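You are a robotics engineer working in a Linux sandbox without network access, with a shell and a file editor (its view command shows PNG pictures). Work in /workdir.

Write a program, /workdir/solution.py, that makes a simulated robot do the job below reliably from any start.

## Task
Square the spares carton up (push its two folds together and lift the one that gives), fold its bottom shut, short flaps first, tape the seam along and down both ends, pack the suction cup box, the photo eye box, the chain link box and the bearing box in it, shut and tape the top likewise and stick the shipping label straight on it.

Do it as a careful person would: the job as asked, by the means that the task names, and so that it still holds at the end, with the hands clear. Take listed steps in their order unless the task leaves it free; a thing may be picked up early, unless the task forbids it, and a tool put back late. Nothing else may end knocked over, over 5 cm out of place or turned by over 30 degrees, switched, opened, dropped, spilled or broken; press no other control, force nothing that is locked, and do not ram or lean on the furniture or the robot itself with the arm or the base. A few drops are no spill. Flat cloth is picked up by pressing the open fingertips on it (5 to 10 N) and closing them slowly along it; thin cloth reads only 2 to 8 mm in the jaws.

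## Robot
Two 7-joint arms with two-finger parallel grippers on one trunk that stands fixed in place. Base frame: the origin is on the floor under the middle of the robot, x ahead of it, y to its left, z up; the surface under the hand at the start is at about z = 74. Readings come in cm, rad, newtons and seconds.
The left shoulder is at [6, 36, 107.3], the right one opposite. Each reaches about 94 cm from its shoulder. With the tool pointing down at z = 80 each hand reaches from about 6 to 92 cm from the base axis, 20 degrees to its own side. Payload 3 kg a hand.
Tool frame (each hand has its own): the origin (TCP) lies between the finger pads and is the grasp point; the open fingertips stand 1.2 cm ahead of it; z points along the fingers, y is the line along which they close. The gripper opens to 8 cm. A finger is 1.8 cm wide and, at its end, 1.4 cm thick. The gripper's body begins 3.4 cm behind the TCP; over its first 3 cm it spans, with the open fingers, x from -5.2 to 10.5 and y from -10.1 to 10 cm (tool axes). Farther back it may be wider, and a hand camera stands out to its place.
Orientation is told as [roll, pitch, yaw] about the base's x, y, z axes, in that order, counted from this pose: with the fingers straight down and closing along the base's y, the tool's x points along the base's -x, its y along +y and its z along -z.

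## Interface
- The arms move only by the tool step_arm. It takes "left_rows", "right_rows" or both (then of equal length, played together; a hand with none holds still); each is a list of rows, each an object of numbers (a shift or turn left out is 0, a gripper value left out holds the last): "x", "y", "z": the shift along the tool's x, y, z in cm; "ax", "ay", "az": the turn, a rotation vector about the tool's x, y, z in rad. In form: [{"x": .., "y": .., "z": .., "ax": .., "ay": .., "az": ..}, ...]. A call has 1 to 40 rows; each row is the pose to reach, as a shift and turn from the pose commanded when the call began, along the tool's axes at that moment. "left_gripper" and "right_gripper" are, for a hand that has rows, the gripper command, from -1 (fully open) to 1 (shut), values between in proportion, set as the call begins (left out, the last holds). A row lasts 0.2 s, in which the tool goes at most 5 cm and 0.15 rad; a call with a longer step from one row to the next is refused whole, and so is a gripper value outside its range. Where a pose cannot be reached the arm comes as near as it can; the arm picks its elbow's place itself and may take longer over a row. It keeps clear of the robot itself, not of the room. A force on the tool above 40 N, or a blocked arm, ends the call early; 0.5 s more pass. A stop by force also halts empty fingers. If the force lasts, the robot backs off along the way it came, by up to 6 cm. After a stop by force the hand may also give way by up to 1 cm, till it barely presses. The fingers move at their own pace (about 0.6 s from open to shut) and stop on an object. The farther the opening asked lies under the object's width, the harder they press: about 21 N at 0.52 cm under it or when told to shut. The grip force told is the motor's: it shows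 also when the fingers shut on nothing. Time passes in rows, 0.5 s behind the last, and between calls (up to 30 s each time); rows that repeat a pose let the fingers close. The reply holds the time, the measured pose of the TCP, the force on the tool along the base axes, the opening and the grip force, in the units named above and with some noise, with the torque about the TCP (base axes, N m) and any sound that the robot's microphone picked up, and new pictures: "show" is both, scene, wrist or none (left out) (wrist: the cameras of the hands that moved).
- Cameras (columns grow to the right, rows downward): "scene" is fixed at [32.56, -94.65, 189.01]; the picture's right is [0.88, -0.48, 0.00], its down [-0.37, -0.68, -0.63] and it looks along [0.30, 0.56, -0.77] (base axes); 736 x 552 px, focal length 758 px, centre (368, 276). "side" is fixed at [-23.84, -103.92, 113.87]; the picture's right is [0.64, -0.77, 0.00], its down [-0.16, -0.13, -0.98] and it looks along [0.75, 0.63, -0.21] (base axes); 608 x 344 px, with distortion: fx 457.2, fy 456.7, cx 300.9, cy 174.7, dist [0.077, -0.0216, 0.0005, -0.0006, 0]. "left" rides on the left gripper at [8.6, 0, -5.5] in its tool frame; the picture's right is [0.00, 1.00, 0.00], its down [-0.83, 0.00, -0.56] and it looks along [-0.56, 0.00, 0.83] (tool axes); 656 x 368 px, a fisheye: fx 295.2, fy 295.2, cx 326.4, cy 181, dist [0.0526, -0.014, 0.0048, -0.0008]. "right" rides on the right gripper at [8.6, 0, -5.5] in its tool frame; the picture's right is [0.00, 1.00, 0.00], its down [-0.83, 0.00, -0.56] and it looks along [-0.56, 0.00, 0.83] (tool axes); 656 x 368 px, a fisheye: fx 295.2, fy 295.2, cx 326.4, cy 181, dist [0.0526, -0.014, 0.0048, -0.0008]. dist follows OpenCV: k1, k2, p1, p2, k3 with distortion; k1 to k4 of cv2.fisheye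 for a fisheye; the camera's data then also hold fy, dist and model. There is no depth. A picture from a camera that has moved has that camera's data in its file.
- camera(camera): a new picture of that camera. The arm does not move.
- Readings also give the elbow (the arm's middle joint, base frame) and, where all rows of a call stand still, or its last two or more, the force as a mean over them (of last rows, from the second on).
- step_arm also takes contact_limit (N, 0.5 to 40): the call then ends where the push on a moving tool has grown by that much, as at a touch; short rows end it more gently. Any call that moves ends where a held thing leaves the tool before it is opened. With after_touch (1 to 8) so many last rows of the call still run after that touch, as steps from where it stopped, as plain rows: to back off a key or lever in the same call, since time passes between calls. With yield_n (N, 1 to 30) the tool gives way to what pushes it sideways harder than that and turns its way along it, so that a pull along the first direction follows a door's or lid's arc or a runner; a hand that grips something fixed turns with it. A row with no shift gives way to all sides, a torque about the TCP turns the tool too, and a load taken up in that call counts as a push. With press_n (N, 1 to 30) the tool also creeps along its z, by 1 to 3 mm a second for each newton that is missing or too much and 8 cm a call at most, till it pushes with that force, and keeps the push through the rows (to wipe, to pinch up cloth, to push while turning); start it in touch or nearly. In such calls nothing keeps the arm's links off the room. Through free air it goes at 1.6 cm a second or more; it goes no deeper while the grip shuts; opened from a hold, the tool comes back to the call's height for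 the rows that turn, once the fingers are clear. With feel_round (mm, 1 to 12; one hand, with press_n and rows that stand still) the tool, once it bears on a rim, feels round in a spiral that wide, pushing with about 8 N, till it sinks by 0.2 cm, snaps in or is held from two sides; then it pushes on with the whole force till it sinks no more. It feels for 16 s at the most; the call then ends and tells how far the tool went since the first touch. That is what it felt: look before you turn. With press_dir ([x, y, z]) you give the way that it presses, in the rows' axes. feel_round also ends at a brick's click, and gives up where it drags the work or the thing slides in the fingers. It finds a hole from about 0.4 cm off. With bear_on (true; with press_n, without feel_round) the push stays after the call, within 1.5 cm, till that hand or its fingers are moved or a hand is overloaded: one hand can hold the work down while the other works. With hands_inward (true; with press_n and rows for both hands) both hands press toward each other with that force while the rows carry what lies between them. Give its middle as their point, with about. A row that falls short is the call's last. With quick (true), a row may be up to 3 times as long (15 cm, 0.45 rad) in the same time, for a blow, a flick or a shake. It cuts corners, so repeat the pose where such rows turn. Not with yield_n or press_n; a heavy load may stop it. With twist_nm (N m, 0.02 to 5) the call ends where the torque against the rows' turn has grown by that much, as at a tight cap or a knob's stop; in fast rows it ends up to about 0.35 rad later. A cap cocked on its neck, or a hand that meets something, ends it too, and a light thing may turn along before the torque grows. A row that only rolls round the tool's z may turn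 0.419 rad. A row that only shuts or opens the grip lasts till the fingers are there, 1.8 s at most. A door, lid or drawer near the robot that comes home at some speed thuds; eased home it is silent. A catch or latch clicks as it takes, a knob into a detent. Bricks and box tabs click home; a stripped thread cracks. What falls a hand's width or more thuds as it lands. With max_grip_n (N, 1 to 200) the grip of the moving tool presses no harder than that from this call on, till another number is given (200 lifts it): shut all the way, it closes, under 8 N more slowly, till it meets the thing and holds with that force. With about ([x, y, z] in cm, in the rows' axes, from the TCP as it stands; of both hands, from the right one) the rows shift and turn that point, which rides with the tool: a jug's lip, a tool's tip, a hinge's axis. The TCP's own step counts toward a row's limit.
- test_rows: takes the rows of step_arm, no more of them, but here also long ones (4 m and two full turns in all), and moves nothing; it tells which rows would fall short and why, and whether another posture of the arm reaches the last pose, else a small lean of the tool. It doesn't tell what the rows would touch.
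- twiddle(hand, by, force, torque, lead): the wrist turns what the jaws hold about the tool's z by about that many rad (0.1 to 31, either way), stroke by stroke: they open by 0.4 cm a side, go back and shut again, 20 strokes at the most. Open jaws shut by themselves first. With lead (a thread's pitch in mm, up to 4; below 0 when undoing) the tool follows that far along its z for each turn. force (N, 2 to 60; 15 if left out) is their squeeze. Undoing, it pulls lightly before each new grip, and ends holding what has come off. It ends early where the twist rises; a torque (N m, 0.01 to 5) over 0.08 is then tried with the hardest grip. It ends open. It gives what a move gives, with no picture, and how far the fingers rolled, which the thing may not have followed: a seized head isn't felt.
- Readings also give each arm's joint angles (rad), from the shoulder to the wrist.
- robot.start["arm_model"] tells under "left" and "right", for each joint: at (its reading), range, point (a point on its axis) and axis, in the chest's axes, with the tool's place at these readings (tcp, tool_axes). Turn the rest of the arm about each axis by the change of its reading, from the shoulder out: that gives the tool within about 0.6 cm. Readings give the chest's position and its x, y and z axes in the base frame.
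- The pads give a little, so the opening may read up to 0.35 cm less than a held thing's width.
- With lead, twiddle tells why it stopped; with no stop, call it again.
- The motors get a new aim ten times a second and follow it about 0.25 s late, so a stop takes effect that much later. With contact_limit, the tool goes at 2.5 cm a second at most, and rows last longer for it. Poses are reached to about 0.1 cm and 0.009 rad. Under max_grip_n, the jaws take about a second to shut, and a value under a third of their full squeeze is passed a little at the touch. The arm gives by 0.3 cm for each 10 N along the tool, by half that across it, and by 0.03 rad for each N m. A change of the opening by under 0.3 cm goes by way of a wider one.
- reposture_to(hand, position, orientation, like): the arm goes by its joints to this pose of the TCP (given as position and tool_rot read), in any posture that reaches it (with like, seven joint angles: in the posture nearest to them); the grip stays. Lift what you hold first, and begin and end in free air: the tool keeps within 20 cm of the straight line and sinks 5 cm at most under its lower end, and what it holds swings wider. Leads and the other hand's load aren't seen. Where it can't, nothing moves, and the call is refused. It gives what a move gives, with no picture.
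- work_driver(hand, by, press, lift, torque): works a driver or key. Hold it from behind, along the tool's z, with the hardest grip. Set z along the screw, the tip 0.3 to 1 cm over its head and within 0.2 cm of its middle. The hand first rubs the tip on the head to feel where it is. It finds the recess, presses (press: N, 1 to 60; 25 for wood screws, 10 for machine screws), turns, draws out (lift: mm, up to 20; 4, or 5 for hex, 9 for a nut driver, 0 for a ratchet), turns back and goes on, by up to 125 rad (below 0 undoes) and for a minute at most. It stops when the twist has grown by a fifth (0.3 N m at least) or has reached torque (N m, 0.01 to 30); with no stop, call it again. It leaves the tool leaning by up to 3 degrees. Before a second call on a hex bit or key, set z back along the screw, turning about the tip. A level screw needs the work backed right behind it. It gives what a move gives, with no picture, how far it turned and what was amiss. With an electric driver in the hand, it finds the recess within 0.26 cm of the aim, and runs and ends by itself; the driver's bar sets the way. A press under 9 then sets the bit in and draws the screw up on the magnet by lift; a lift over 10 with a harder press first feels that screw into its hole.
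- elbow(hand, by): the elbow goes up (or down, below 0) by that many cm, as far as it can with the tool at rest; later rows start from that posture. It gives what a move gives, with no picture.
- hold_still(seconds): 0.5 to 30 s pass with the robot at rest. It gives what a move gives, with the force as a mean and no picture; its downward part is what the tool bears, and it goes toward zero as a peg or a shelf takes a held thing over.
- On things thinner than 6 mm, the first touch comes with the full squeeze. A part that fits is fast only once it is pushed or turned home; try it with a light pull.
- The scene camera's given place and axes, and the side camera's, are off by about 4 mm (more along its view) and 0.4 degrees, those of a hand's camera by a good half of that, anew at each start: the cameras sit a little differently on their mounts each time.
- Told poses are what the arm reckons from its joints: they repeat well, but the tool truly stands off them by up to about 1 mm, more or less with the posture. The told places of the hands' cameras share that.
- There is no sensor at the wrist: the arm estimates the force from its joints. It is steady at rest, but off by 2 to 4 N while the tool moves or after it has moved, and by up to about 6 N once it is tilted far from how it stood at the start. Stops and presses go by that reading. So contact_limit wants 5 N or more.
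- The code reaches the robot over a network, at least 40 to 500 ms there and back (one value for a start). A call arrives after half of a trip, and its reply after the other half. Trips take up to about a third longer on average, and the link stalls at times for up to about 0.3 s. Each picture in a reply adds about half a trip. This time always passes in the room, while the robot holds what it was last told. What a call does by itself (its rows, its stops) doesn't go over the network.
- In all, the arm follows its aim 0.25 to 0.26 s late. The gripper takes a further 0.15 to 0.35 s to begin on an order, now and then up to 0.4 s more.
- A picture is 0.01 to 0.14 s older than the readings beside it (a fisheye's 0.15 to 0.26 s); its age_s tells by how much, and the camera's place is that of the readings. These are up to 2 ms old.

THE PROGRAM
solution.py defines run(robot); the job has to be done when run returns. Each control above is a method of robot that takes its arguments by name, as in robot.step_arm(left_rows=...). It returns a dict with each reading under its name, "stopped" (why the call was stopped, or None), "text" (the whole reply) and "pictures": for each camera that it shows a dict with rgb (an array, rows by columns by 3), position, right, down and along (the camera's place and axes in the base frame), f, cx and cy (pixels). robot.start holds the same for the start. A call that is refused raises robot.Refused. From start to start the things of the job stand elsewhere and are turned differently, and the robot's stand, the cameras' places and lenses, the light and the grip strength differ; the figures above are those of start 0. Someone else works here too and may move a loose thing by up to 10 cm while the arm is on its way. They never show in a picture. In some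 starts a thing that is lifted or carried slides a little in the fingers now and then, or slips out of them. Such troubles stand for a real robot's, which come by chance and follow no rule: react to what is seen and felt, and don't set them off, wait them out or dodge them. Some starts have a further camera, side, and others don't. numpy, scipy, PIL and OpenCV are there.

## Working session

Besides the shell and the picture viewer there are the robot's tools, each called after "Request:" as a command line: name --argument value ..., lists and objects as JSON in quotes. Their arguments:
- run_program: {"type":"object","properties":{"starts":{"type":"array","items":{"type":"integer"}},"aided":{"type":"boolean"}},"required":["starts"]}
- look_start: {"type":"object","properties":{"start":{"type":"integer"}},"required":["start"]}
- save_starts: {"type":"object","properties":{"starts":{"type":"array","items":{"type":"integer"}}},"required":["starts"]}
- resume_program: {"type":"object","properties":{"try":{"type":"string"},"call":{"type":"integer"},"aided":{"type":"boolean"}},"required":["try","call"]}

Start 0 reads:
clock: 0.0
left_position: [66.63, 19.05, 106.86]
left_tool_rot: [0.0, 0.0, 0.0]
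left_force: [0.0, 0.0, 0.0]
left_moment: [0.0, 0.0, 0.0]
left_finger_gap: 7.99
left_grasp_force: 0.0
left_joint angles: [0.182, 0.251, 0.101, 1.747, -0.028, 1.147, 0.291]
left_elbow: [21.4, 32.29, 135.9]
right_position: [54.71, -37.03, 98.15]
right_tool_rot: [0.0, 0.0, 0.0]
right_force: [0.0, 0.0, 0.0]
right_moment: [0.0, 0.0, 0.0]
right_finger_gap: 7.99
right_grasp_force: 0.0
right_joint angles: [-0.031, -0.058, 0.01, 2.389, 0.0, 0.81, -0.023]
right_elbow: [12.38, -36.09, 139.29]
chest position: [-0.01, 0.01, 107.31]
chest axes: [[1.0, 0.0, 0.0], [0.0, 1.0, 0.0], [0.0, 0.0, 1.0]]
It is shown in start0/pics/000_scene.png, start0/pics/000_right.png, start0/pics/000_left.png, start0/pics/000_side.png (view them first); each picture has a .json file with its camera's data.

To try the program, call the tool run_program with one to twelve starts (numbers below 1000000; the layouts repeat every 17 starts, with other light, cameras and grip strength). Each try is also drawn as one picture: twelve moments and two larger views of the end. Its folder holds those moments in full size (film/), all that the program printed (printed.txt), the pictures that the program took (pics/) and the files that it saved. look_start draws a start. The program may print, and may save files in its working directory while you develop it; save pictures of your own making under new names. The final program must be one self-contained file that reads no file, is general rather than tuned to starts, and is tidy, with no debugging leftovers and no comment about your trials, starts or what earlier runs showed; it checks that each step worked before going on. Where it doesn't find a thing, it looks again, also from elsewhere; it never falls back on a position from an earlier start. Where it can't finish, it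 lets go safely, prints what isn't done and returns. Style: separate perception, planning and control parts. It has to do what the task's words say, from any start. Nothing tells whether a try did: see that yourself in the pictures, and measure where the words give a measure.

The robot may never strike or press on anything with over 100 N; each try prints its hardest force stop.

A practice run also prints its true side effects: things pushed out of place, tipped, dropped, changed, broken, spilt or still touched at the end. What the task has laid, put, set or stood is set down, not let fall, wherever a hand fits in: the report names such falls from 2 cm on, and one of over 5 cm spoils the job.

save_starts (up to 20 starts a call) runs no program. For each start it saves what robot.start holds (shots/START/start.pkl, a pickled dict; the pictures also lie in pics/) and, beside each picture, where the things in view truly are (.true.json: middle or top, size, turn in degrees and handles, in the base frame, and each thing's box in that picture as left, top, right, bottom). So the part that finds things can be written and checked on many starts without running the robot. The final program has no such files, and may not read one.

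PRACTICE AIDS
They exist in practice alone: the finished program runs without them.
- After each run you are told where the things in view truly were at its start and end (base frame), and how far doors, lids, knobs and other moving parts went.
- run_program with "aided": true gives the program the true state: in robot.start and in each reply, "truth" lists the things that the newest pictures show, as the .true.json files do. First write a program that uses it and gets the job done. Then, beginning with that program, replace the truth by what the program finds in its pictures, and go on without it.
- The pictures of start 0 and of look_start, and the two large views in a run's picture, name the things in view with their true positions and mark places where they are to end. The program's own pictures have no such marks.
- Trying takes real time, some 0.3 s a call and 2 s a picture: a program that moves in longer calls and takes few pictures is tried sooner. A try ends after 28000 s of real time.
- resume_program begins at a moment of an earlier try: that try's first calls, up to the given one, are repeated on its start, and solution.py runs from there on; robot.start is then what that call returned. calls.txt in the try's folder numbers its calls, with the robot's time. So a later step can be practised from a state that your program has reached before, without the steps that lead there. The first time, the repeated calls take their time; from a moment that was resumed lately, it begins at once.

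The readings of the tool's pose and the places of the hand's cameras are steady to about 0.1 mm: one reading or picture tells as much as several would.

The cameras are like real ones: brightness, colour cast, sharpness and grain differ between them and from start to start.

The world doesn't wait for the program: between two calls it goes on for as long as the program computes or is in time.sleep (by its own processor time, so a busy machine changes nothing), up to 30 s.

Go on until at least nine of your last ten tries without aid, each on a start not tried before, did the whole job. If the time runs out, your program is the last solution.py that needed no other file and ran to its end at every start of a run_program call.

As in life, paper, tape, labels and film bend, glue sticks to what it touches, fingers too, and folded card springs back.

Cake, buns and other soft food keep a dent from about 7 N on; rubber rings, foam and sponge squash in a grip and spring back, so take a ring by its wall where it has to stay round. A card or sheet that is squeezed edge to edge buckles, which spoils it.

```bash
cd /workdir && ls -laR . | head -50 && cat start0/pics/*.json; nproc; free -g; python3 --version
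```

```text
.:
total 16
drwxr-xr-x  4 agent agent 4096 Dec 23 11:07 .
drwxr-xr-x 22 root  root  4096 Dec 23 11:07 ..
drwxr-xr-x  2 agent agent 4096 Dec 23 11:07 pics
drwxr-xr-x  3 agent agent 4096 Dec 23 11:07 start0

./pics:
total 8
drwxr-xr-x 2 agent agent 4096 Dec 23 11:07 .
drwxr-xr-x 4 agent agent 4096 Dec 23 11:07 ..

./start0:
total 12
drwxr-xr-x 3 agent agent 4096 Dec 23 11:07 .
drwxr-xr-x 4 agent agent 4096 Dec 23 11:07 ..
drwxr-xr-x 2 agent agent 4096 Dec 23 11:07 pics

./start0/pics:
total 1600
drwxr-xr-x 2 agent agent   4096 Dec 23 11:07 .
drwxr-xr-x 3 agent agent   4096 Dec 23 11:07 ..
-rw-r--r-- 1 agent agent    267 Jan  1  1970 000_left.json
-rw-r--r-- 1 agent agent 352073 Jan  1  1970 000_left.png
-rw-r--r-- 1 agent agent    268 Jan  1  1970 000_right.json
-rw-r--r-- 1 agent agent 335938 Jan  1  1970 000_right.png
-rw-r--r-- 1 agent agent    196 Jan  1  1970 000_scene.json
-rw-r--r-- 1 agent agent 606392 Jan  1  1970 000_scene.png
-rw-r--r-- 1 agent agent    276 Jan  1  1970 000_side.json
-rw-r--r-- 1 agent agent 309832 Jan  1  1970 000_side.png
{"position": [58.09, 19.04, 112.34], "right": [-0.0005, 1.0, 0.0004], "down": [0.8278, 0.0001, 0.561], "along": [0.561, 0.0006, -0.8278], "f": 295.2, "cx": 326.4, "cy": 181.0, "fy": 295.2, "dist": [0.0526, -0.014, 0.0048, -0.0008], "model": "fisheye", "age_s": 0.179}{"position": [46.23, -37.11, 103.67], "right": [-0.0007, 1.0, -0.0], "down": [0.8271, 0.0006, 0.5622], "along": [0.5622, 0.0004, -0.8271], "f": 295.2, "cx": 326.4, "cy": 181.0, "fy": 295.2, "dist": [0.0526, -0.014, 0.0048, -0.0008], "model": "fisheye", "age_s": 0.211}{"position": [32.56, -94.65, 189.01], "right": [0.8774, -0.4797, 0.0], "down": [-0.3714, -0.6793, -0.633], "along": [0.3036, 0.5554, -0.7742], "f": 758.3, "cx": 368.0, "cy": 276.0, "age_s":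 0.025}{"position": [-23.84, -103.92, 113.87], "right": [0.6409, -0.7676, 0.0], "down": [-0.1605, -0.134, -0.9779], "along": [0.7506, 0.6268, -0.2091], "f": 457.2, "cx": 300.9, "cy": 174.7, "fy": 456.7, "dist": [0.077, -0.0216, 0.0005, -0.0006, 0], "model": "radial", "age_s": 0.052}2
               total        used        free      shared  buff/cache   available
Mem:               3           0           3           0           0           3
Swap:              0           0           0
Python 3.13.15
```

View /workdir/start0/pics/000_scene.png

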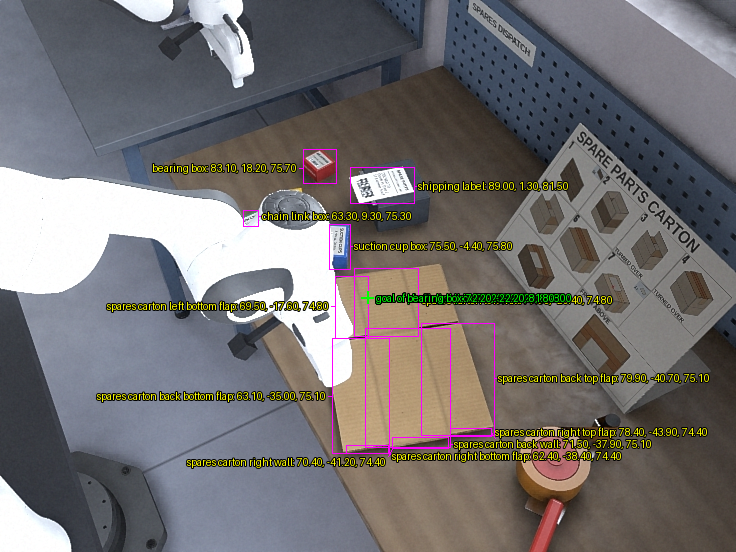

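View /workdir/start0/pics/000_right.png

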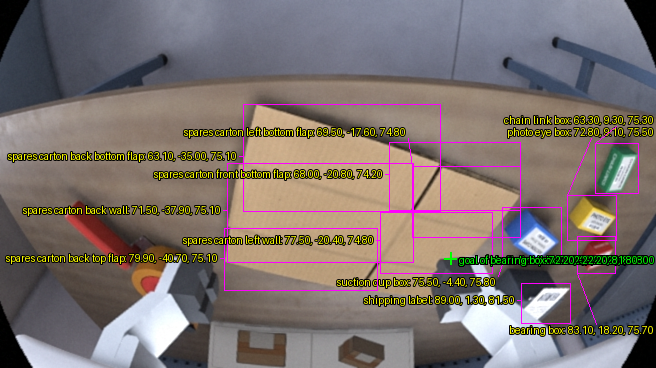

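View /workdir/start0/pics/000_left.png

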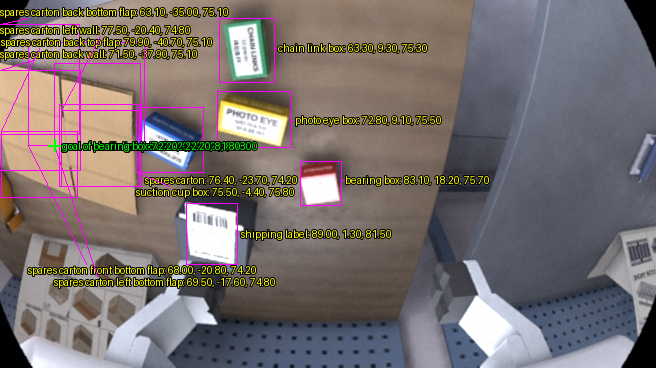

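View /workdir/start0/pics/000_side.png

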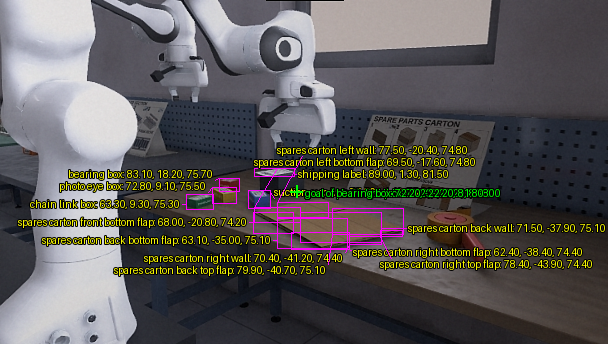

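Request:
save_starts --starts '[0,1,2,3,4,5,6,7,8,9,10,11,12,13,14,15,16]'

```text
shots/0: start.pkl, pics/000_scene.true.json, pics/000_right.true.json, pics/000_left.true.json, pics/000_side.true.json
shots/1: start.pkl, pics/000_scene.true.json, pics/000_right.true.json, pics/000_left.true.json, pics/000_side.true.json
shots/2: start.pkl, pics/000_scene.true.json, pics/000_right.true.json, pics/000_left.true.json, pics/000_side.true.json
shots/3: start.pkl, pics/000_scene.true.json, pics/000_right.true.json, pics/000_left.true.json, pics/000_side.true.json
shots/4: start.pkl, pics/000_scene.true.json, pics/000_right.true.json, pics/000_left.true.json, pics/000_side.true.json
shots/5: start.pkl, pics/000_scene.true.json, pics/000_right.true.json, pics/000_left.true.json, pics/000_side.true.json
shots/6: start.pkl, pics/000_scene.true.json, pics/000_right.true.json, pics/000_left.true.json, pics/000_side.true.json
shots/7: start.pkl, pics/000_scene.true.json, pics/000_right.true.json, pics/000_left.true.json, pics/000_side.true.json
shots/8: start.pkl, pics/000_scene.true.json, pics/000_right.true.json, pics/000_left.true.json, pics/000_side.true.json
shots/9: start.pkl, pics/000_scene.true.json, pics/000_right.true.json, pics/000_left.true.json, pics/000_side.true.json
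shots/10: start.pkl, pics/000_scene.true.json, pics/000_right.true.json, pics/000_left.true.json, pics/000_side.true.json
shots/11: start.pkl, pics/000_scene.true.json, pics/000_right.true.json, pics/000_left.true.json, pics/000_side.true.json
shots/12: start.pkl, pics/000_scene.true.json, pics/000_right.true.json, pics/000_left.true.json, pics/000_side.true.json
shots/13: start.pkl, pics/000_scene.true.json, pics/000_right.true.json, pics/000_left.true.json, pics/000_side.true.json
shots/14: start.pkl, pics/000_scene.true.json, pics/000_right.true.json, pics/000_left.true.json, pics/000_side.true.json
shots/15: start.pkl, pics/000_scene.true.json, pics/000_right.true.json, pics/000_left.true.json, pics/000_side.true.json
shots/16: start.pkl, pics/000_scene.true.json, pics/000_right.true.json, pics/000_left.true.json, pics/000_side.true.json
```

```bash
cd /workdir && ls shots/0 shots/0/pics && cat shots/0/pics/000_scene.true.json; python3 -c "
import pickle
s=pickle.load(open('shots/0/start.pkl','rb'))
for k,v in s.items():
    if k=='pictures':
        for c,p in v.items():
            print(c,{a:(b if a!='rgb' else b.shape) for a,b in p.items()})
    else: print(k,':',v)
"
```

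```text
shots/0:
pics
start.pkl

shots/0/pics:
000_left.json
000_left.png
000_left.true.json
000_right.json
000_right.png
000_right.true.json
000_scene.json
000_scene.png
000_scene.true.json
000_side.json
000_side.png
000_side.true.json
{"time_s": 0.0, "things": [{"name": "spares carton", "centre": [76.4, -23.7, 74.2], "size": [22.0, 10.1, 0.4], "yaw": -109.0, "tilt": 0, "foot_top_z": [74.0, 74.3]}, {"name": "suction cup box", "centre": [75.5, -4.4, 75.8], "size": [8.5, 4.8, 3.6], "yaw": -122.0, "tilt": 0, "foot_top_z": [74.0, 77.6], "box": [329, 224, 350, 269]}, {"name": "spares carton inside", "top": [72.2, -22.2, 81.8], "size": [20.8, 13.8], "yaw": -109.0}, {"name": "photo eye box", "centre": [72.8, 9.1, 75.5], "size": [9.0, 4.4, 3.0], "yaw": 73.0, "tilt": 0, "foot_top_z": [74.0, 77.0]}, {"name": "chain link box", "centre": [63.3, 9.3, 75.3], "size": [7.0, 4.5, 2.6], "yaw": 4.0, "tilt": 0, "foot_top_z": [74.0, 76.6], "box": [243, 210, 258, 226]}, {"name": "bearing box", "centre": [83.1, 18.2, 75.7], "size": [5.2, 5.0, 3.4], "yaw": -81.0, "tilt": 0, "foot_top_z": [74.0, 77.4], "box": [303, 149, 336, 183]}, {"name": "shipping label", "centre": [89.0, 1.3, 81.5], "size": [7.6, 11.4, 0.0], "yaw": -103.0, "tilt": 0, "foot_top_z": [81.4, 81.6], "box": [350, 167, 414, 203]}, {"name": "spares carton back bottom flap", "centre": [63.1, -35.0, 75.1], "handles": [[59.2, -37.4, 75.1]], "moves": "turns", "axis": [-0.32, -0.95, 0.0], "pivot": [66.7, -36.2, 75.1], "now": 0.0, "shut_open": [90.0, 0.0], "box": [332, 338, 389, 453]}, {"name": "spares carton right bottom flap", "centre": [62.4, -38.4, 74.4], "handles": [[60.3, -35.2, 74.4]], "moves": "turns", "axis": [0.32, 0.95, -0.03], "pivot": [66.0, -39.7, 74.4], "now": -0.0, "shut_open": [90.0, 0.0], "box": [346, 445, 388, 453]}, {"name":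 "spares carton back wall", "centre": [71.5, -37.9, 75.1], "moves": "turns", "axis": [-0.95, 0.32, 0.0], "pivot": [68.0, -48.3, 74.9], "now": 178.0, "shut_open": [90.0, 0.0], "box": [365, 328, 450, 447]}, {"name": "spares carton right wall", "centre": [70.4, -41.2, 74.4], "moves": "turns", "axis": [-0.95, 0.32, 0.0], "pivot": [72.8, -34.1, 74.3], "now": 2.0, "shut_open": [90.0, 0.0], "box": [392, 437, 448, 448]}, {"name": "spares carton front bottom flap", "centre": [68.0, -20.8, 74.2], "handles": [[66.3, -16.5, 74.2]], "moves": "turns", "axis": [0.32, 0.95, 0.0], "pivot": [71.6, -22.0, 74.2], "now": 0.0, "shut_open": [90.0, 0.0]}, {"name": "spares carton left bottom flap", "centre": [69.5, -17.6, 74.8], "handles": [[65.9, -18.9, 74.9]], "moves": "turns", "axis": [-0.32, -0.95, 0.03], "pivot": [73.1, -18.8, 74.8], "now": 0.0, "shut_open": [90.0, 0.0], "box": [335, 276, 368, 338]}, {"name": "spares carton right top flap", "centre": [78.4, -43.9, 74.4], "handles": [[81.2, -44.9, 74.4]], "moves": "turns", "axis": [-0.32, -0.95, 0.03], "pivot": [74.8, -42.7, 74.4], "now": -0.0, "shut_open": [90.0, 0.0], "box": [450, 428, 491, 436]}, {"name": "spares carton back top flap", "centre": [79.9, -40.7, 75.1], "handles": [[82.8, -41.7, 75.1]], "moves": "turns", "axis": [0.32, 0.95, 0.0], "pivot": [76.3, -39.5, 75.1], "now": 0.0, "shut_open": [90.0, 0.0], "box": [421, 323, 494, 435]}, {"name": "spares carton left wall", "centre": [77.5, -20.4, 74.8], "moves": "turns", "axis": [-0.95, 0.32, 0.0], "pivot": [75.1, -27.5, 74.9], "now": 2.0, "shut_open": [90.0, 0.0], "box": [354, 268, 418, 336]}]}stopped : None
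text : clock: 0.0
left_position: [66.63, 19.05, 106.86]
left_tool_rot: [0.0, 0.0, 0.0]
left_force: [0.0, 0.0, 0.0]
left_moment: [0.0, 0.0, 0.0]
left_finger_gap: 7.99
left_grasp_force: 0.0
left_joint angles: [0.182, 0.251, 0.101, 1.747, -0.028, 1.147, 0.291]
left_elbow: [21.4, 32.29, 135.9]
right_position: [54.71, -37.03, 98.15]
right_tool_rot: [0.0, 0.0, 0.0]
right_force: [0.0, 0.0, 0.0]
right_moment: [0.0, 0.0, 0.0]
right_finger_gap: 7.99
right_grasp_force: 0.0
right_joint angles: [-0.031, -0.058, 0.01, 2.389, 0.0, 0.81, -0.023]
right_elbow: [12.38, -36.09, 139.29]
chest position: [-0.01, 0.01, 107.31]
chest axes: [[1.0, 0.0, 0.0], [0.0, 1.0, 0.0], [0.0, 0.0, 1.0]]
clock : 0.0
left_position : [66.63, 19.05, 106.86]
left_tool_rot : [0.0, 0.0, 0.0]
left_force : [0.0, 0.0, 0.0]
left_moment : [0.0, 0.0, 0.0]
left_finger_gap : 7.99
left_grasp_force : 0.0
left_joint angles : [0.182, 0.251, 0.101, 1.747, -0.028, 1.147, 0.291]
left_elbow : [21.4, 32.29, 135.9]
right_position : [54.71, -37.03, 98.15]
right_tool_rot : [0.0, 0.0, 0.0]
right_force : [0.0, 0.0, 0.0]
right_moment : [0.0, 0.0, 0.0]
right_finger_gap : 7.99
right_grasp_force : 0.0
right_joint angles : [-0.031, -0.058, 0.01, 2.389, 0.0, 0.81, -0.023]
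right_elbow : [12.38, -36.09, 139.29]
chest position : [-0.01, 0.01, 107.31]
chest axes : [[1.0, 0.0, 0.0], [0.0, 1.0, 0.0], [0.0, 0.0, 1.0]]
scene {'position': array([ 32.56, -94.65, 189.01]), 'right': array([ 0.8774, -0.4797,  0.    ]), 'down': array([-0.3714, -0.6793, -0.633 ]), 'along': array([ 0.3036,  0.5554, -0.7742]), 'f': 758.3, 'cx': 368.0, 'cy': 276.0, 'age_s': 0.025, 'rgb': (552, 736, 3)}
right {'position': array([ 46.23, -37.11, 103.67]), 'right': array([-7.e-04,  1.e+00, -0.e+00]), 'down': array([8.271e-01, 6.000e-04, 5.622e-01]), 'along': array([ 5.622e-01,  4.000e-04, -8.271e-01]), 'f': 295.2, 'cx': 326.4, 'cy': 181.0, 'fy': 295.2, 'dist': array([ 0.0526, -0.014 ,  0.0048, -0.0008]), 'model': 'fisheye', 'age_s': 0.211, 'rgb': (368, 656, 3)}
left {'position': array([ 58.09,  19.04, 112.34]), 'right': array([-5.e-04,  1.e+00,  4.e-04]), 'down': array([8.278e-01, 1.000e-04, 5.610e-01]), 'along': array([ 5.610e-01,  6.000e-04, -8.278e-01]), 'f': 295.2, 'cx': 326.4, 'cy': 181.0, 'fy': 295.2, 'dist': array([ 0.0526, -0.014 ,  0.0048, -0.0008]), 'model': 'fisheye', 'age_s': 0.179, 'rgb': (368, 656, 3)}
side {'position': array([ -23.84, -103.92,  113.87]), 'right': array([ 0.6409, -0.7676,  0.    ]), 'down': array([-0.1605, -0.134 , -0.9779]), 'along': array([ 0.7506,  0.6268, -0.2091]), 'f': 457.2, 'cx': 300.9, 'cy': 174.7, 'fy': 456.7, 'dist': array([ 0.077 , -0.0216,  0.0005, -0.0006,  0.    ]), 'model': 'radial', 'age_s': 0.052, 'rgb': (344, 608, 3)}
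arm_model : {'left': {'at': [0.18204, 0.25063, 0.10036, 1.74638, -0.0274, 1.14686, 0.29077], 'range': [[-2.86234, 2.86234], [-1.72788, 1.72788], [-2.86234, 2.86234], [0.10472, 3.03687], [-2.86234, 2.86234], [-0.57596, 3.12414], [-3.64774, 2.07694]], 'point': [[6.0, 36.0, 0.0], [6.0, 36.0, 0.0], [13.71, 34.58, 30.61], [21.38, 32.33, 28.58], [58.22, 21.55, 20.26], [58.22, 21.55, 20.26], [66.64, 19.03, 9.56]], 'axis': [[0.0, 0.0, -1.0], [0.181, 0.9835, 0.0], [-0.2439, 0.0449, -0.9688], [0.2756, 0.9609, -0.0249], [-0.8729, 0.261, 0.4122], [0.2865, 0.9581, 0.0001], [0.0008, -0.0003, 1.0]], 'slides': [False, False, False, False, False, False, False], 'tcp': [66.63, 19.03, -0.44], 'tool_axes': [[-1.0, -0.0002, 0.0008], [-0.0002, 1.0, 0.0003], [-0.0008, 0.0003, -1.0]]}, 'right': {'at': [-0.03142, -0.05829, 0.01047, 2.38901, 0.00087, 0.81036, -0.02217], 'range': [[-2.86234, 2.86234], [-1.72788, 1.72788], [-2.86234, 2.86234], [0.10472, 3.03687], [-2.86234, 2.86234], [-0.57596, 3.12414], [-3.64774, 2.07694]], 'point': [[6.0, -36.0, 0.0], [6.0, -36.0, 0.0], [4.16, -35.94, 31.55], [12.4, -36.11, 32.03], [45.9, -36.83, 11.55], [45.9, -36.83, 11.55], [54.71, -37.02, 0.85]], 'axis': [[0.0, 0.0, 1.0], [0.0315, 0.9995, 0.0], [-0.0582, 0.0018, 0.9983], [0.021, 0.9998, -0.0006], [0.7246, -0.0156, -0.6889], [0.0216, 0.9998, 0.0], [0.0004, 0.0, -1.0]], 'slides': [False, False, False, False, False, False, False], 'tcp': [54.71, -37.02, -9.15], 'tool_axes': [[-1.0, -0.0006, -0.0004], [-0.0006, 1.0, 0.0], [0.0004, 0.0, -1.0]]}}
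```

```bash
cd /workdir && python3 -c "
import json,pickle
for s in range(17):
    d={}
    for c in ['scene','left','right','side']:
        for t in json.load(open(f'shots/{s}/pics/000_{c}.true.json'))['things']:
            d[t['name']]=t
    st=pickle.load(open(f'shots/{s}/start.pkl','rb'))
    print('---',s, st['left_position'],st['right_position'],st['chest position'],list(st['pictures']),st['pictures']['scene']['position'])
    for n,t in d.items():
        if 'flap' in n or 'wall' in n:
            if s>0 : continue
        print('  ',{k:v for k,v in t.items() if k!='box'})
"
python3 -c "
from PIL import Image
import pickle
for k in range(3):
    W=Image.new('RGB',(736*3,552*2))
    for i in range(6):
        s=k*6+i
        if s>16: break
        st=pickle.load(open(f'/workdir/shots/{s}/start.pkl','rb'))
        W.paste(Image.fromarray(st['pictures']['scene']['rgb']),((i%3)*736,(i//3)*552))
    W.save(f'/workdir/pics/sheet{k}.png')
"
```

```text
--- 0 [66.63, 19.05, 106.86] [54.71, -37.03, 98.15] [-0.01, 0.01, 107.31] ['scene', 'right', 'left', 'side'] [ 32.56 -94.65 189.01]
   {'name': 'spares carton', 'centre': [76.4, -23.7, 74.2], 'size': [22.0, 10.1, 0.4], 'yaw': -109.0, 'tilt': 0, 'foot_top_z': [74.0, 74.3]}
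   {'name': 'suction cup box', 'centre': [75.5, -4.4, 75.8], 'size': [8.5, 4.8, 3.6], 'yaw': -122.0, 'tilt': 0, 'foot_top_z': [74.0, 77.6]}
   {'name': 'spares carton inside', 'top': [72.2, -22.2, 81.8], 'size': [20.8, 13.8], 'yaw': -109.0}
   {'name': 'photo eye box', 'centre': [72.8, 9.1, 75.5], 'size': [9.0, 4.4, 3.0], 'yaw': 73.0, 'tilt': 0, 'foot_top_z': [74.0, 77.0]}
   {'name': 'chain link box', 'centre': [63.3, 9.3, 75.3], 'size': [7.0, 4.5, 2.6], 'yaw': 4.0, 'tilt': 0, 'foot_top_z': [74.0, 76.6]}
   {'name': 'bearing box', 'centre': [83.1, 18.2, 75.7], 'size': [5.2, 5.0, 3.4], 'yaw': -81.0, 'tilt': 0, 'foot_top_z': [74.0, 77.4]}
   {'name': 'shipping label', 'centre': [89.0, 1.3, 81.5], 'size': [7.6, 11.4, 0.0], 'yaw': -103.0, 'tilt': 0, 'foot_top_z': [81.4, 81.6]}
   {'name': 'spares carton back bottom flap', 'centre': [63.1, -35.0, 75.1], 'handles': [[59.2, -37.4, 75.1]], 'moves': 'turns', 'axis': [-0.32, -0.95, 0.0], 'pivot': [66.7, -36.2, 75.1], 'now': 0.0, 'shut_open': [90.0, 0.0]}
   {'name': 'spares carton right bottom flap', 'centre': [62.4, -38.4, 74.4], 'handles': [[60.3, -35.2, 74.4]], 'moves': 'turns', 'axis': [0.32, 0.95, -0.03], 'pivot': [66.0, -39.7, 74.4], 'now': -0.0, 'shut_open': [90.0, 0.0]}
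   {'name': 'spares carton back wall', 'centre': [71.5, -37.9, 75.1], 'moves': 'turns', 'axis': [-0.95, 0.32, 0.0], 'pivot': [68.0, -48.3, 74.9], 'now': 178.0, 'shut_open': [90.0, 0.0]}
   {'name': 'spares carton right wall', 'centre': [70.4, -41.2, 74.4], 'moves': 'turns', 'axis': [-0.95, 0.32, 0.0], 'pivot': [72.8, -34.1, 74.3], 'now': 2.0, 'shut_open': [90.0, 0.0]}
   {'name': 'spares carton front bottom flap', 'centre': [68.0, -20.8, 74.2], 'handles': [[66.3, -16.5, 74.2]], 'moves': 'turns', 'axis': [0.32, 0.95, 0.0], 'pivot': [71.6, -22.0, 74.2], 'now': 0.0, 'shut_open': [90.0, 0.0]}
   {'name': 'spares carton left bottom flap', 'centre': [69.5, -17.6, 74.8], 'handles': [[65.9, -18.9, 74.9]], 'moves': 'turns', 'axis': [-0.32, -0.95, 0.03], 'pivot': [73.1, -18.8, 74.8], 'now': 0.0, 'shut_open': [90.0, 0.0]}
   {'name': 'spares carton right top flap', 'centre': [78.4, -43.9, 74.4], 'handles': [[81.2, -44.9, 74.4]], 'moves': 'turns', 'axis': [-0.32, -0.95, 0.03], 'pivot': [74.8, -42.7, 74.4], 'now': -0.0, 'shut_open': [90.0, 0.0]}
   {'name': 'spares carton back top flap', 'centre': [79.9, -40.7, 75.1], 'handles': [[82.8, -41.7, 75.1]], 'moves': 'turns', 'axis': [0.32, 0.95, 0.0], 'pivot': [76.3, -39.5, 75.1], 'now': 0.0, 'shut_open': [90.0, 0.0]}
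   {'name': 'spares carton left wall', 'centre': [77.5, -20.4, 74.8], 'moves': 'turns', 'axis': [-0.95, 0.32, 0.0], 'pivot': [75.1, -27.5, 74.9], 'now': 2.0, 'shut_open': [90.0, 0.0]}
--- 1 [61.61, 17.37, 98.99] [61.04, -32.16, 105.34] [0.01, -0.0, 107.29] ['scene', 'right', 'left', 'side'] [ 69.55 -84.89 137.3 ]
   {'name': 'spares carton', 'centre': [67.5, -17.2, 74.2], 'size': [22.0, 10.1, 0.4], 'yaw': -92.0, 'tilt': 0, 'foot_top_z': [74.0, 74.3]}
   {'name': 'suction cup box', 'centre': [62.2, 8.7, 75.8], 'size': [8.5, 4.8, 3.6], 'yaw': 61.0, 'tilt': 0, 'foot_top_z': [74.0, 77.6]}
   {'name': 'spares carton inside', 'top': [63.1, -17.1, 81.8], 'size': [20.8, 13.8], 'yaw': -92.0}
   {'name': 'photo eye box', 'centre': [61.5, 30.3, 75.5], 'size': [9.0, 4.4, 3.0], 'yaw': 2.0, 'tilt': 0, 'foot_top_z': [74.0, 77.0]}
   {'name': 'chain link box', 'centre': [71.8, 13.5, 75.3], 'size': [7.0, 4.5, 2.6], 'yaw': -84.0, 'tilt': 0, 'foot_top_z': [74.0, 76.6]}
   {'name': 'bearing box', 'centre': [72.2, 24.8, 75.7], 'size': [5.2, 5.0, 3.4], 'yaw': -92.0, 'tilt': 0, 'foot_top_z': [74.0, 77.4]}
   {'name': 'shipping label', 'centre': [85.3, 0.4, 81.5], 'size': [7.6, 11.4, 0.0], 'yaw': -98.0, 'tilt': 0, 'foot_top_z': [81.4, 81.6]}
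--- 2 [47.9, 7.41, 104.33] [59.93, -34.2, 106.08] [-0.02, -0.01, 107.29] ['scene', 'right', 'left', 'side'] [ 41.95  21.05 164.61]
   {'name': 'spares carton', 'centre': [73.5, -22.5, 74.2], 'size': [22.0, 10.1, 0.4], 'yaw': -78.0, 'tilt': 0, 'foot_top_z': [74.0, 74.3]}
   {'name': 'suction cup box', 'centre': [62.0, -3.5, 75.8], 'size': [8.5, 4.8, 3.6], 'yaw': -5.0, 'tilt': 0, 'foot_top_z': [74.0, 77.6]}
   {'name': 'spares carton inside', 'top': [69.1, -23.4, 81.8], 'size': [20.8, 13.8], 'yaw': -78.0}
   {'name': 'photo eye box', 'centre': [69.1, 6.0, 75.5], 'size': [9.0, 4.4, 3.0], 'yaw': -162.0, 'tilt': 0, 'foot_top_z': [74.0, 77.0]}
   {'name': 'chain link box', 'centre': [78.8, -4.2, 75.3], 'size': [7.0, 4.5, 2.6], 'yaw': -15.0, 'tilt': 0, 'foot_top_z': [74.0, 76.6]}
   {'name': 'bearing box', 'centre': [83.1, 5.0, 75.7], 'size': [5.2, 5.0, 3.4], 'yaw': -12.0, 'tilt': 0, 'foot_top_z': [74.0, 77.4]}
   {'name': 'shipping label', 'centre': [90.8, -9.4, 81.5], 'size': [7.6, 11.4, 0.0], 'yaw': -88.0, 'tilt': 0, 'foot_top_z': [81.4, 81.6]}
--- 3 [55.09, 10.67, 102.3] [51.16, -37.08, 104.45] [-0.02, -0.01, 107.3] ['scene', 'right', 'left', 'side'] [ 42.76 -95.78 142.89]
   {'name': 'spares carton', 'centre': [71.6, -32.7, 74.2], 'size': [22.0, 10.1, 0.4], 'yaw': -95.0, 'tilt': 0, 'foot_top_z': [74.0, 74.3]}
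   {'name': 'suction cup box', 'centre': [59.7, -3.7, 75.8], 'size': [8.5, 4.8, 3.6], 'yaw': -122.0, 'tilt': 0, 'foot_top_z': [74.0, 77.6]}
   {'name': 'spares carton inside', 'top': [67.2, -32.3, 81.8], 'size': [20.8, 13.8], 'yaw': -95.0}
   {'name': 'photo eye box', 'centre': [62.1, 14.6, 75.5], 'size': [9.0, 4.4, 3.0], 'yaw': -163.0, 'tilt': 0, 'foot_top_z': [74.0, 77.0]}
   {'name': 'chain link box', 'centre': [70.0, -10.8, 75.3], 'size': [7.0, 4.5, 2.6], 'yaw': -137.0, 'tilt': 0, 'foot_top_z': [74.0, 76.6]}
   {'name': 'bearing box', 'centre': [69.0, -1.0, 75.7], 'size': [5.2, 5.0, 3.4], 'yaw': -164.0, 'tilt': 0, 'foot_top_z': [74.0, 77.4]}
   {'name': 'shipping label', 'centre': [83.6, -5.0, 81.5], 'size': [7.6, 11.4, 0.0], 'yaw': -96.0, 'tilt': 0, 'foot_top_z': [81.4, 81.6]}
--- 4 [63.7, 10.37, 108.55] [46.81, -43.32, 98.51] [0.01, 0.01, 107.27] ['scene', 'right', 'left', 'side'] [ 59.23 -89.87 148.53]
   {'name': 'spares carton', 'centre': [65.0, -32.3, 74.2], 'size': [22.0, 10.1, 0.4], 'yaw': -77.0, 'tilt': 0, 'foot_top_z': [74.0, 74.3]}
   {'name': 'suction cup box', 'centre': [61.8, -3.1, 75.8], 'size': [8.5, 4.8, 3.6], 'yaw': 52.0, 'tilt': 0, 'foot_top_z': [74.0, 77.6]}
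   {'name': 'spares carton inside', 'top': [60.7, -33.3, 81.8], 'size': [20.8, 13.8], 'yaw': -77.0}
   {'name': 'photo eye box', 'centre': [77.1, -10.5, 75.5], 'size': [9.0, 4.4, 3.0], 'yaw': -20.0, 'tilt': 0, 'foot_top_z': [74.0, 77.0]}
   {'name': 'chain link box', 'centre': [67.0, 15.4, 75.3], 'size': [7.0, 4.5, 2.6], 'yaw': 35.0, 'tilt': 0, 'foot_top_z': [74.0, 76.6]}
   {'name': 'bearing box', 'centre': [77.6, 1.2, 75.7], 'size': [5.2, 5.0, 3.4], 'yaw': 12.0, 'tilt': 0, 'foot_top_z': [74.0, 77.4]}
   {'name': 'shipping label', 'centre': [87.0, 3.6, 81.5], 'size': [7.6, 11.4, 0.0], 'yaw': -92.0, 'tilt': 0, 'foot_top_z': [81.4, 81.6]}
--- 5 [54.96, 17.05, 108.06] [61.0, -20.86, 99.36] [-0.02, -0.01, 107.31] ['scene', 'right', 'left', 'side'] [ 30.6   64.44 144.53]
   {'name': 'spares carton', 'centre': [68.6, -13.7, 74.2], 'size': [22.0, 10.1, 0.4], 'yaw': -90.0, 'tilt': 0, 'foot_top_z': [74.0, 74.3]}
   {'name': 'suction cup box', 'centre': [64.7, 3.9, 75.8], 'size': [8.5, 4.8, 3.6], 'yaw': -78.0, 'tilt': 0, 'foot_top_z': [74.0, 77.6]}
   {'name': 'spares carton inside', 'top': [64.1, -13.7, 81.8], 'size': [20.8, 13.8], 'yaw': -90.0}
   {'name': 'photo eye box', 'centre': [65.5, 29.1, 75.5], 'size': [9.0, 4.4, 3.0], 'yaw': 75.0, 'tilt': 0, 'foot_top_z': [74.0, 77.0]}
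   {'name': 'chain link box', 'centre': [75.0, 4.5, 75.3], 'size': [7.0, 4.5, 2.6], 'yaw': 11.0, 'tilt': 0, 'foot_top_z': [74.0, 76.6]}
   {'name': 'bearing box', 'centre': [74.2, 21.3, 75.7], 'size': [5.2, 5.0, 3.4], 'yaw': 172.0, 'tilt': 0, 'foot_top_z': [74.0, 77.4]}
   {'name': 'shipping label', 'centre': [87.0, 3.7, 81.5], 'size': [7.6, 11.4, 0.0], 'yaw': -68.0, 'tilt': 0, 'foot_top_z': [81.4, 81.6]}
--- 6 [40.92, 3.18, 106.78] [50.44, -47.57, 100.68] [0.0, -0.0, 107.3] ['scene', 'right', 'left', 'side'] [ 31.92 -99.5  142.11]
   {'name': 'spares carton', 'centre': [67.6, -36.3, 74.2], 'size': [22.0, 10.1, 0.4], 'yaw': -94.0, 'tilt': 0, 'foot_top_z': [74.0, 74.3]}
   {'name': 'suction cup box', 'centre': [93.6, -24.8, 75.8], 'size': [8.5, 4.8, 3.6], 'yaw': 33.0, 'tilt': 0, 'foot_top_z': [74.0, 77.6]}
   {'name': 'spares carton inside', 'top': [63.2, -36.0, 81.8], 'size': [20.8, 13.8], 'yaw': -94.0}
   {'name': 'photo eye box', 'centre': [66.1, -2.1, 75.5], 'size': [9.0, 4.4, 3.0], 'yaw': 112.0, 'tilt': 0, 'foot_top_z': [74.0, 77.0]}
   {'name': 'chain link box', 'centre': [74.7, -15.6, 75.3], 'size': [7.0, 4.5, 2.6], 'yaw': -135.0, 'tilt': 0, 'foot_top_z': [74.0, 76.6]}
   {'name': 'bearing box', 'centre': [64.0, -13.1, 75.7], 'size': [5.2, 5.0, 3.4], 'yaw': -52.0, 'tilt': 0, 'foot_top_z': [74.0, 77.4]}
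   {'name': 'shipping label', 'centre': [85.9, -7.2, 81.5], 'size': [7.6, 11.4, 0.0], 'yaw': -100.0, 'tilt': 0, 'foot_top_z': [81.4, 81.6]}
--- 7 [43.84, 54.24, 97.69] [48.53, -38.25, 106.04] [-0.0, -0.01, 107.28] ['scene', 'right', 'left', 'side'] [ 65.39 -85.72 163.43]
   {'name': 'spares carton', 'centre': [72.5, -34.5, 74.2], 'size': [22.0, 10.1, 0.4], 'yaw': -90.0, 'tilt': 0, 'foot_top_z': [74.0, 74.3]}
   {'name': 'suction cup box', 'centre': [75.5, -6.7, 75.8], 'size': [8.5, 4.8, 3.6], 'yaw': -112.0, 'tilt': 0, 'foot_top_z': [74.0, 77.6]}
   {'name': 'spares carton inside', 'top': [68.0, -34.5, 81.8], 'size': [20.8, 13.8], 'yaw': -90.0}
   {'name': 'photo eye box', 'centre': [80.5, 4.3, 75.5], 'size': [9.0, 4.4, 3.0], 'yaw': -114.0, 'tilt': 0, 'foot_top_z': [74.0, 77.0]}
   {'name': 'chain link box', 'centre': [73.2, -16.8, 75.3], 'size': [7.0, 4.5, 2.6], 'yaw': -27.0, 'tilt': 0, 'foot_top_z': [74.0, 76.6]}
   {'name': 'bearing box', 'centre': [88.1, -19.8, 75.7], 'size': [5.2, 5.0, 3.4], 'yaw': 85.0, 'tilt': 0, 'foot_top_z': [74.0, 77.4]}
   {'name': 'shipping label', 'centre': [86.5, -9.0, 81.5], 'size': [7.6, 11.4, 0.0], 'yaw': -90.0, 'tilt': 0, 'foot_top_z': [81.4, 81.6]}
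--- 8 [43.07, 55.64, 104.55] [47.95, -38.38, 108.27] [-0.0, -0.01, 107.29] ['scene', 'right', 'left', 'side'] [ 30.91  66.65 171.15]
   {'name': 'spares carton', 'centre': [72.5, -29.5, 74.2], 'size': [22.0, 10.1, 0.4], 'yaw': -90.0, 'tilt': 0, 'foot_top_z': [74.0, 74.3]}
   {'name': 'suction cup box', 'centre': [63.6, -14.7, 75.8], 'size': [8.5, 4.8, 3.6], 'yaw': 179.0, 'tilt': 0, 'foot_top_z': [74.0, 77.6]}
   {'name': 'spares carton inside', 'top': [68.0, -29.5, 81.8], 'size': [20.8, 13.8], 'yaw': -90.0}
   {'name': 'photo eye box', 'centre': [59.1, 1.8, 75.5], 'size': [9.0, 4.4, 3.0], 'yaw': -64.0, 'tilt': 0, 'foot_top_z': [74.0, 77.0]}
   {'name': 'chain link box', 'centre': [73.4, -11.4, 75.3], 'size': [7.0, 4.5, 2.6], 'yaw': 48.0, 'tilt': 0, 'foot_top_z': [74.0, 76.6]}
   {'name': 'bearing box', 'centre': [74.5, -2.9, 75.7], 'size': [5.2, 5.0, 3.4], 'yaw': -14.0, 'tilt': 0, 'foot_top_z': [74.0, 77.4]}
   {'name': 'shipping label', 'centre': [86.5, -4.0, 81.5], 'size': [7.6, 11.4, 0.0], 'yaw': -90.0, 'tilt': 0, 'foot_top_z': [81.4, 81.6]}
--- 9 [57.98, 23.25, 98.23] [57.26, -32.12, 100.24] [-0.0, 0.0, 107.29] ['scene', 'right', 'left', 'side'] [101.48 -62.91 158.05]
   {'name': 'spares carton', 'centre': [67.6, -17.3, 74.2], 'size': [22.0, 10.1, 0.4], 'yaw': -64.0, 'tilt': 0, 'foot_top_z': [74.0, 74.3]}
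   {'name': 'suction cup box', 'centre': [68.4, 23.1, 75.8], 'size': [8.5, 4.8, 3.6], 'yaw': 84.0, 'tilt': 0, 'foot_top_z': [74.0, 77.6]}
   {'name': 'spares carton inside', 'top': [63.6, -19.3, 81.8], 'size': [20.8, 13.8], 'yaw': -64.0}
   {'name': 'photo eye box', 'centre': [61.5, 21.6, 75.5], 'size': [9.0, 4.4, 3.0], 'yaw': 85.0, 'tilt': 0, 'foot_top_z': [74.0, 77.0]}
   {'name': 'chain link box', 'centre': [71.0, 8.3, 75.3], 'size': [7.0, 4.5, 2.6], 'yaw': 150.0, 'tilt': 0, 'foot_top_z': [74.0, 76.6]}
   {'name': 'bearing box', 'centre': [77.5, 23.3, 75.7], 'size': [5.2, 5.0, 3.4], 'yaw': 38.0, 'tilt': 0, 'foot_top_z': [74.0, 77.4]}
   {'name': 'shipping label', 'centre': [89.0, 14.4, 81.5], 'size': [7.6, 11.4, 0.0], 'yaw': -87.0, 'tilt': 0, 'foot_top_z': [81.4, 81.6]}
--- 10 [41.86, 57.79, 107.55] [53.77, -31.71, 102.24] [0.0, 0.02, 107.3] ['scene', 'right', 'left', 'side'] [ 51.53  63.84 180.75]
   {'name': 'spares carton', 'centre': [69.0, -26.5, 74.2], 'size': [22.0, 10.1, 0.4], 'yaw': -84.0, 'tilt': 0, 'foot_top_z': [74.0, 74.3]}
   {'name': 'suction cup box', 'centre': [70.6, -3.1, 75.8], 'size': [8.5, 4.8, 3.6], 'yaw': -108.0, 'tilt': 0, 'foot_top_z': [74.0, 77.6]}
   {'name': 'spares carton inside', 'top': [64.6, -27.0, 81.8], 'size': [20.8, 13.8], 'yaw': -84.0}
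   {'name': 'photo eye box', 'centre': [73.4, 20.1, 75.5], 'size': [9.0, 4.4, 3.0], 'yaw': -110.0, 'tilt': 0, 'foot_top_z': [74.0, 77.0]}
   {'name': 'chain link box', 'centre': [91.0, -12.3, 75.3], 'size': [7.0, 4.5, 2.6], 'yaw': 51.0, 'tilt': 0, 'foot_top_z': [74.0, 76.6]}
   {'name': 'bearing box', 'centre': [58.4, -9.2, 75.7], 'size': [5.2, 5.0, 3.4], 'yaw': -30.0, 'tilt': 0, 'foot_top_z': [74.0, 77.4]}
   {'name': 'shipping label', 'centre': [89.5, 3.2, 81.5], 'size': [7.6, 11.4, 0.0], 'yaw': -117.0, 'tilt': 0, 'foot_top_z': [81.4, 81.6]}
--- 11 [54.44, 18.29, 107.05] [56.63, -34.47, 107.35] [0.0, 0.0, 107.29] ['scene', 'right', 'left', 'side'] [ 67.16 -80.57 152.64]
   {'name': 'spares carton', 'centre': [65.8, -13.3, 74.2], 'size': [22.0, 10.1, 0.4], 'yaw': -81.0, 'tilt': 0, 'foot_top_z': [74.0, 74.3]}
   {'name': 'suction cup box', 'centre': [63.2, 10.0, 75.8], 'size': [8.5, 4.8, 3.6], 'yaw': 8.0, 'tilt': 0, 'foot_top_z': [74.0, 77.6]}
   {'name': 'spares carton inside', 'top': [61.4, -14.0, 81.8], 'size': [20.8, 13.8], 'yaw': -81.0}
   {'name': 'photo eye box', 'centre': [76.2, 8.7, 75.5], 'size': [9.0, 4.4, 3.0], 'yaw': 68.0, 'tilt': 0, 'foot_top_z': [74.0, 77.0]}
   {'name': 'chain link box', 'centre': [61.4, 20.9, 75.3], 'size': [7.0, 4.5, 2.6], 'yaw': 42.0, 'tilt': 0, 'foot_top_z': [74.0, 76.6]}
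   {'name': 'bearing box', 'centre': [90.1, -10.8, 75.7], 'size': [5.2, 5.0, 3.4], 'yaw': 54.0, 'tilt': 0, 'foot_top_z': [74.0, 77.4]}
   {'name': 'shipping label', 'centre': [88.7, 12.9, 81.5], 'size': [7.6, 11.4, 0.0], 'yaw': -115.0, 'tilt': 0, 'foot_top_z': [81.4, 81.6]}
--- 12 [55.35, 11.98, 102.79] [54.94, -29.42, 101.51] [-0.02, -0.01, 107.29] ['scene', 'right', 'left', 'side'] [ 64.51 -87.02 152.65]
   {'name': 'spares carton', 'centre': [69.3, -21.0, 74.2], 'size': [22.0, 10.1, 0.4], 'yaw': -80.0, 'tilt': 0, 'foot_top_z': [74.0, 74.3]}
   {'name': 'suction cup box', 'centre': [65.7, -3.1, 75.8], 'size': [8.5, 4.8, 3.6], 'yaw': -90.0, 'tilt': 0, 'foot_top_z': [74.0, 77.6]}
   {'name': 'spares carton inside', 'top': [64.9, -21.7, 81.8], 'size': [20.8, 13.8], 'yaw': -80.0}
   {'name': 'photo eye box', 'centre': [78.6, 3.0, 75.5], 'size': [9.0, 4.4, 3.0], 'yaw': -105.0, 'tilt': 0, 'foot_top_z': [74.0, 77.0]}
   {'name': 'chain link box', 'centre': [69.3, 21.4, 75.3], 'size': [7.0, 4.5, 2.6], 'yaw': 32.0, 'tilt': 0, 'foot_top_z': [74.0, 76.6]}
   {'name': 'bearing box', 'centre': [69.9, 12.5, 75.7], 'size': [5.2, 5.0, 3.4], 'yaw': -33.0, 'tilt': 0, 'foot_top_z': [74.0, 77.4]}
   {'name': 'shipping label', 'centre': [88.7, 11.7, 81.5], 'size': [7.6, 11.4, 0.0], 'yaw': -107.0, 'tilt': 0, 'foot_top_z': [81.4, 81.6]}
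--- 13 [42.48, 56.79, 107.79] [49.35, -34.86, 108.14] [0.02, -0.0, 107.3] ['scene', 'right', 'left', 'side'] [ 15.55  53.42 171.1 ]
   {'name': 'spares carton', 'centre': [75.5, -31.9, 74.2], 'size': [22.0, 10.1, 0.4], 'yaw': -86.0, 'tilt': 0, 'foot_top_z': [74.0, 74.3]}
   {'name': 'suction cup box', 'centre': [75.0, -8.4, 75.8], 'size': [8.5, 4.8, 3.6], 'yaw': 171.0, 'tilt': 0, 'foot_top_z': [74.0, 77.6]}
   {'name': 'spares carton inside', 'top': [71.0, -32.2, 81.8], 'size': [20.8, 13.8], 'yaw': -86.0}
   {'name': 'photo eye box', 'centre': [72.3, 12.6, 75.5], 'size': [9.0, 4.4, 3.0], 'yaw': -175.0, 'tilt': 0, 'foot_top_z': [74.0, 77.0]}
   {'name': 'chain link box', 'centre': [65.0, 3.4, 75.3], 'size': [7.0, 4.5, 2.6], 'yaw': 175.0, 'tilt': 0, 'foot_top_z': [74.0, 76.6]}
   {'name': 'bearing box', 'centre': [65.3, -7.4, 75.7], 'size': [5.2, 5.0, 3.4], 'yaw': 134.0, 'tilt': 0, 'foot_top_z': [74.0, 77.4]}
   {'name': 'shipping label', 'centre': [87.2, 1.8, 81.5], 'size': [7.6, 11.4, 0.0], 'yaw': -77.0, 'tilt': 0, 'foot_top_z': [81.4, 81.6]}
--- 14 [56.83, 2.15, 102.29] [47.06, -35.24, 108.15] [0.01, -0.01, 107.31] ['scene', 'right', 'left', 'side'] [  52.2  -119.59  166.91]
   {'name': 'spares carton', 'centre': [69.1, -33.9, 74.2], 'size': [22.0, 10.1, 0.4], 'yaw': -76.0, 'tilt': 0, 'foot_top_z': [74.0, 74.3]}
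   {'name': 'suction cup box', 'centre': [72.3, 6.8, 75.8], 'size': [8.5, 4.8, 3.6], 'yaw': 14.0, 'tilt': 0, 'foot_top_z': [74.0, 77.6]}
   {'name': 'spares carton inside', 'top': [64.8, -35.0, 81.8], 'size': [20.8, 13.8], 'yaw': -76.0}
   {'name': 'photo eye box', 'centre': [66.6, -3.7, 75.5], 'size': [9.0, 4.4, 3.0], 'yaw': -66.0, 'tilt': 0, 'foot_top_z': [74.0, 77.0]}
   {'name': 'chain link box', 'centre': [65.8, 14.9, 75.3], 'size': [7.0, 4.5, 2.6], 'yaw': 3.0, 'tilt': 0, 'foot_top_z': [74.0, 76.6]}
   {'name': 'bearing box', 'centre': [68.0, -14.0, 75.7], 'size': [5.2, 5.0, 3.4], 'yaw': -126.0, 'tilt': 0, 'foot_top_z': [74.0, 77.4]}
   {'name': 'shipping label', 'centre': [77.9, -5.8, 81.5], 'size': [7.6, 11.4, 0.0], 'yaw': -94.0, 'tilt': 0, 'foot_top_z': [81.4, 81.6]}
   {'name': 'label feeder', 'centre': [80.5, -6.0, 77.7], 'size': [12.0, 11.8, 7.5], 'yaw': -94.0, 'tilt': 0, 'foot_top_z': [74.0, 81.5]}
--- 15 [57.86, 2.67, 103.21] [44.95, -44.21, 106.41] [-0.0, -0.01, 107.29] ['scene', 'right', 'left', 'side'] [  47.31 -126.38  164.75]
   {'name': 'spares carton', 'centre': [72.5, -34.5, 74.2], 'size': [22.0, 10.1, 0.4], 'yaw': -90.0, 'tilt': 0, 'foot_top_z': [74.0, 74.3]}
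   {'name': 'suction cup box', 'centre': [61.5, -14.0, 75.8], 'size': [8.5, 4.8, 3.6], 'yaw': -87.0, 'tilt': 0, 'foot_top_z': [74.0, 77.6]}
   {'name': 'spares carton inside', 'top': [68.0, -34.5, 81.8], 'size': [20.8, 13.8], 'yaw': -90.0}
   {'name': 'photo eye box', 'centre': [77.0, -3.1, 75.5], 'size': [9.0, 4.4, 3.0], 'yaw': 131.0, 'tilt': 0, 'foot_top_z': [74.0, 77.0]}
   {'name': 'chain link box', 'centre': [90.2, -25.6, 75.3], 'size': [7.0, 4.5, 2.6], 'yaw': -20.0, 'tilt': 0, 'foot_top_z': [74.0, 76.6]}
   {'name': 'bearing box', 'centre': [76.6, -16.6, 75.7], 'size': [5.2, 5.0, 3.4], 'yaw': 97.0, 'tilt': 0, 'foot_top_z': [74.0, 77.4]}
   {'name': 'shipping label', 'centre': [86.5, -9.0, 81.5], 'size': [7.6, 11.4, 0.0], 'yaw': -90.0, 'tilt': 0, 'foot_top_z': [81.4, 81.6]}
   {'name': 'label feeder', 'centre': [89.1, -9.0, 77.7], 'size': [12.0, 11.8, 7.5], 'yaw': -90.0, 'tilt': 0, 'foot_top_z': [74.0, 81.5]}
--- 16 [55.35, 24.97, 102.72] [58.06, -19.29, 108.19] [-0.01, 0.01, 107.3] ['scene', 'right', 'left', 'side'] [ 68.37 -82.09 137.15]
   {'name': 'spares carton', 'centre': [70.6, -14.9, 74.2], 'size': [22.0, 10.1, 0.4], 'yaw': -71.0, 'tilt': 0, 'foot_top_z': [74.0, 74.3]}
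   {'name': 'suction cup box', 'centre': [63.6, 6.4, 75.8], 'size': [8.5, 4.8, 3.6], 'yaw': 101.0, 'tilt': 0, 'foot_top_z': [74.0, 77.6]}
   {'name': 'spares carton inside', 'top': [66.4, -16.3, 81.8], 'size': [20.8, 13.8], 'yaw': -71.0}
   {'name': 'photo eye box', 'centre': [74.2, 13.7, 75.5], 'size': [9.0, 4.4, 3.0], 'yaw': -53.0, 'tilt': 0, 'foot_top_z': [74.0, 77.0]}
   {'name': 'chain link box', 'centre': [85.7, 22.3, 75.3], 'size': [7.0, 4.5, 2.6], 'yaw': 9.0, 'tilt': 0, 'foot_top_z': [74.0, 76.6]}
   {'name': 'bearing box', 'centre': [76.6, 32.5, 75.7], 'size': [5.2, 5.0, 3.4], 'yaw': -7.0, 'tilt': 0, 'foot_top_z': [74.0, 77.4]}
   {'name': 'shipping label', 'centre': [89.5, 8.7, 81.5], 'size': [7.6, 11.4, 0.0], 'yaw': -121.0, 'tilt': 0, 'foot_top_z': [81.4, 81.6]}
```

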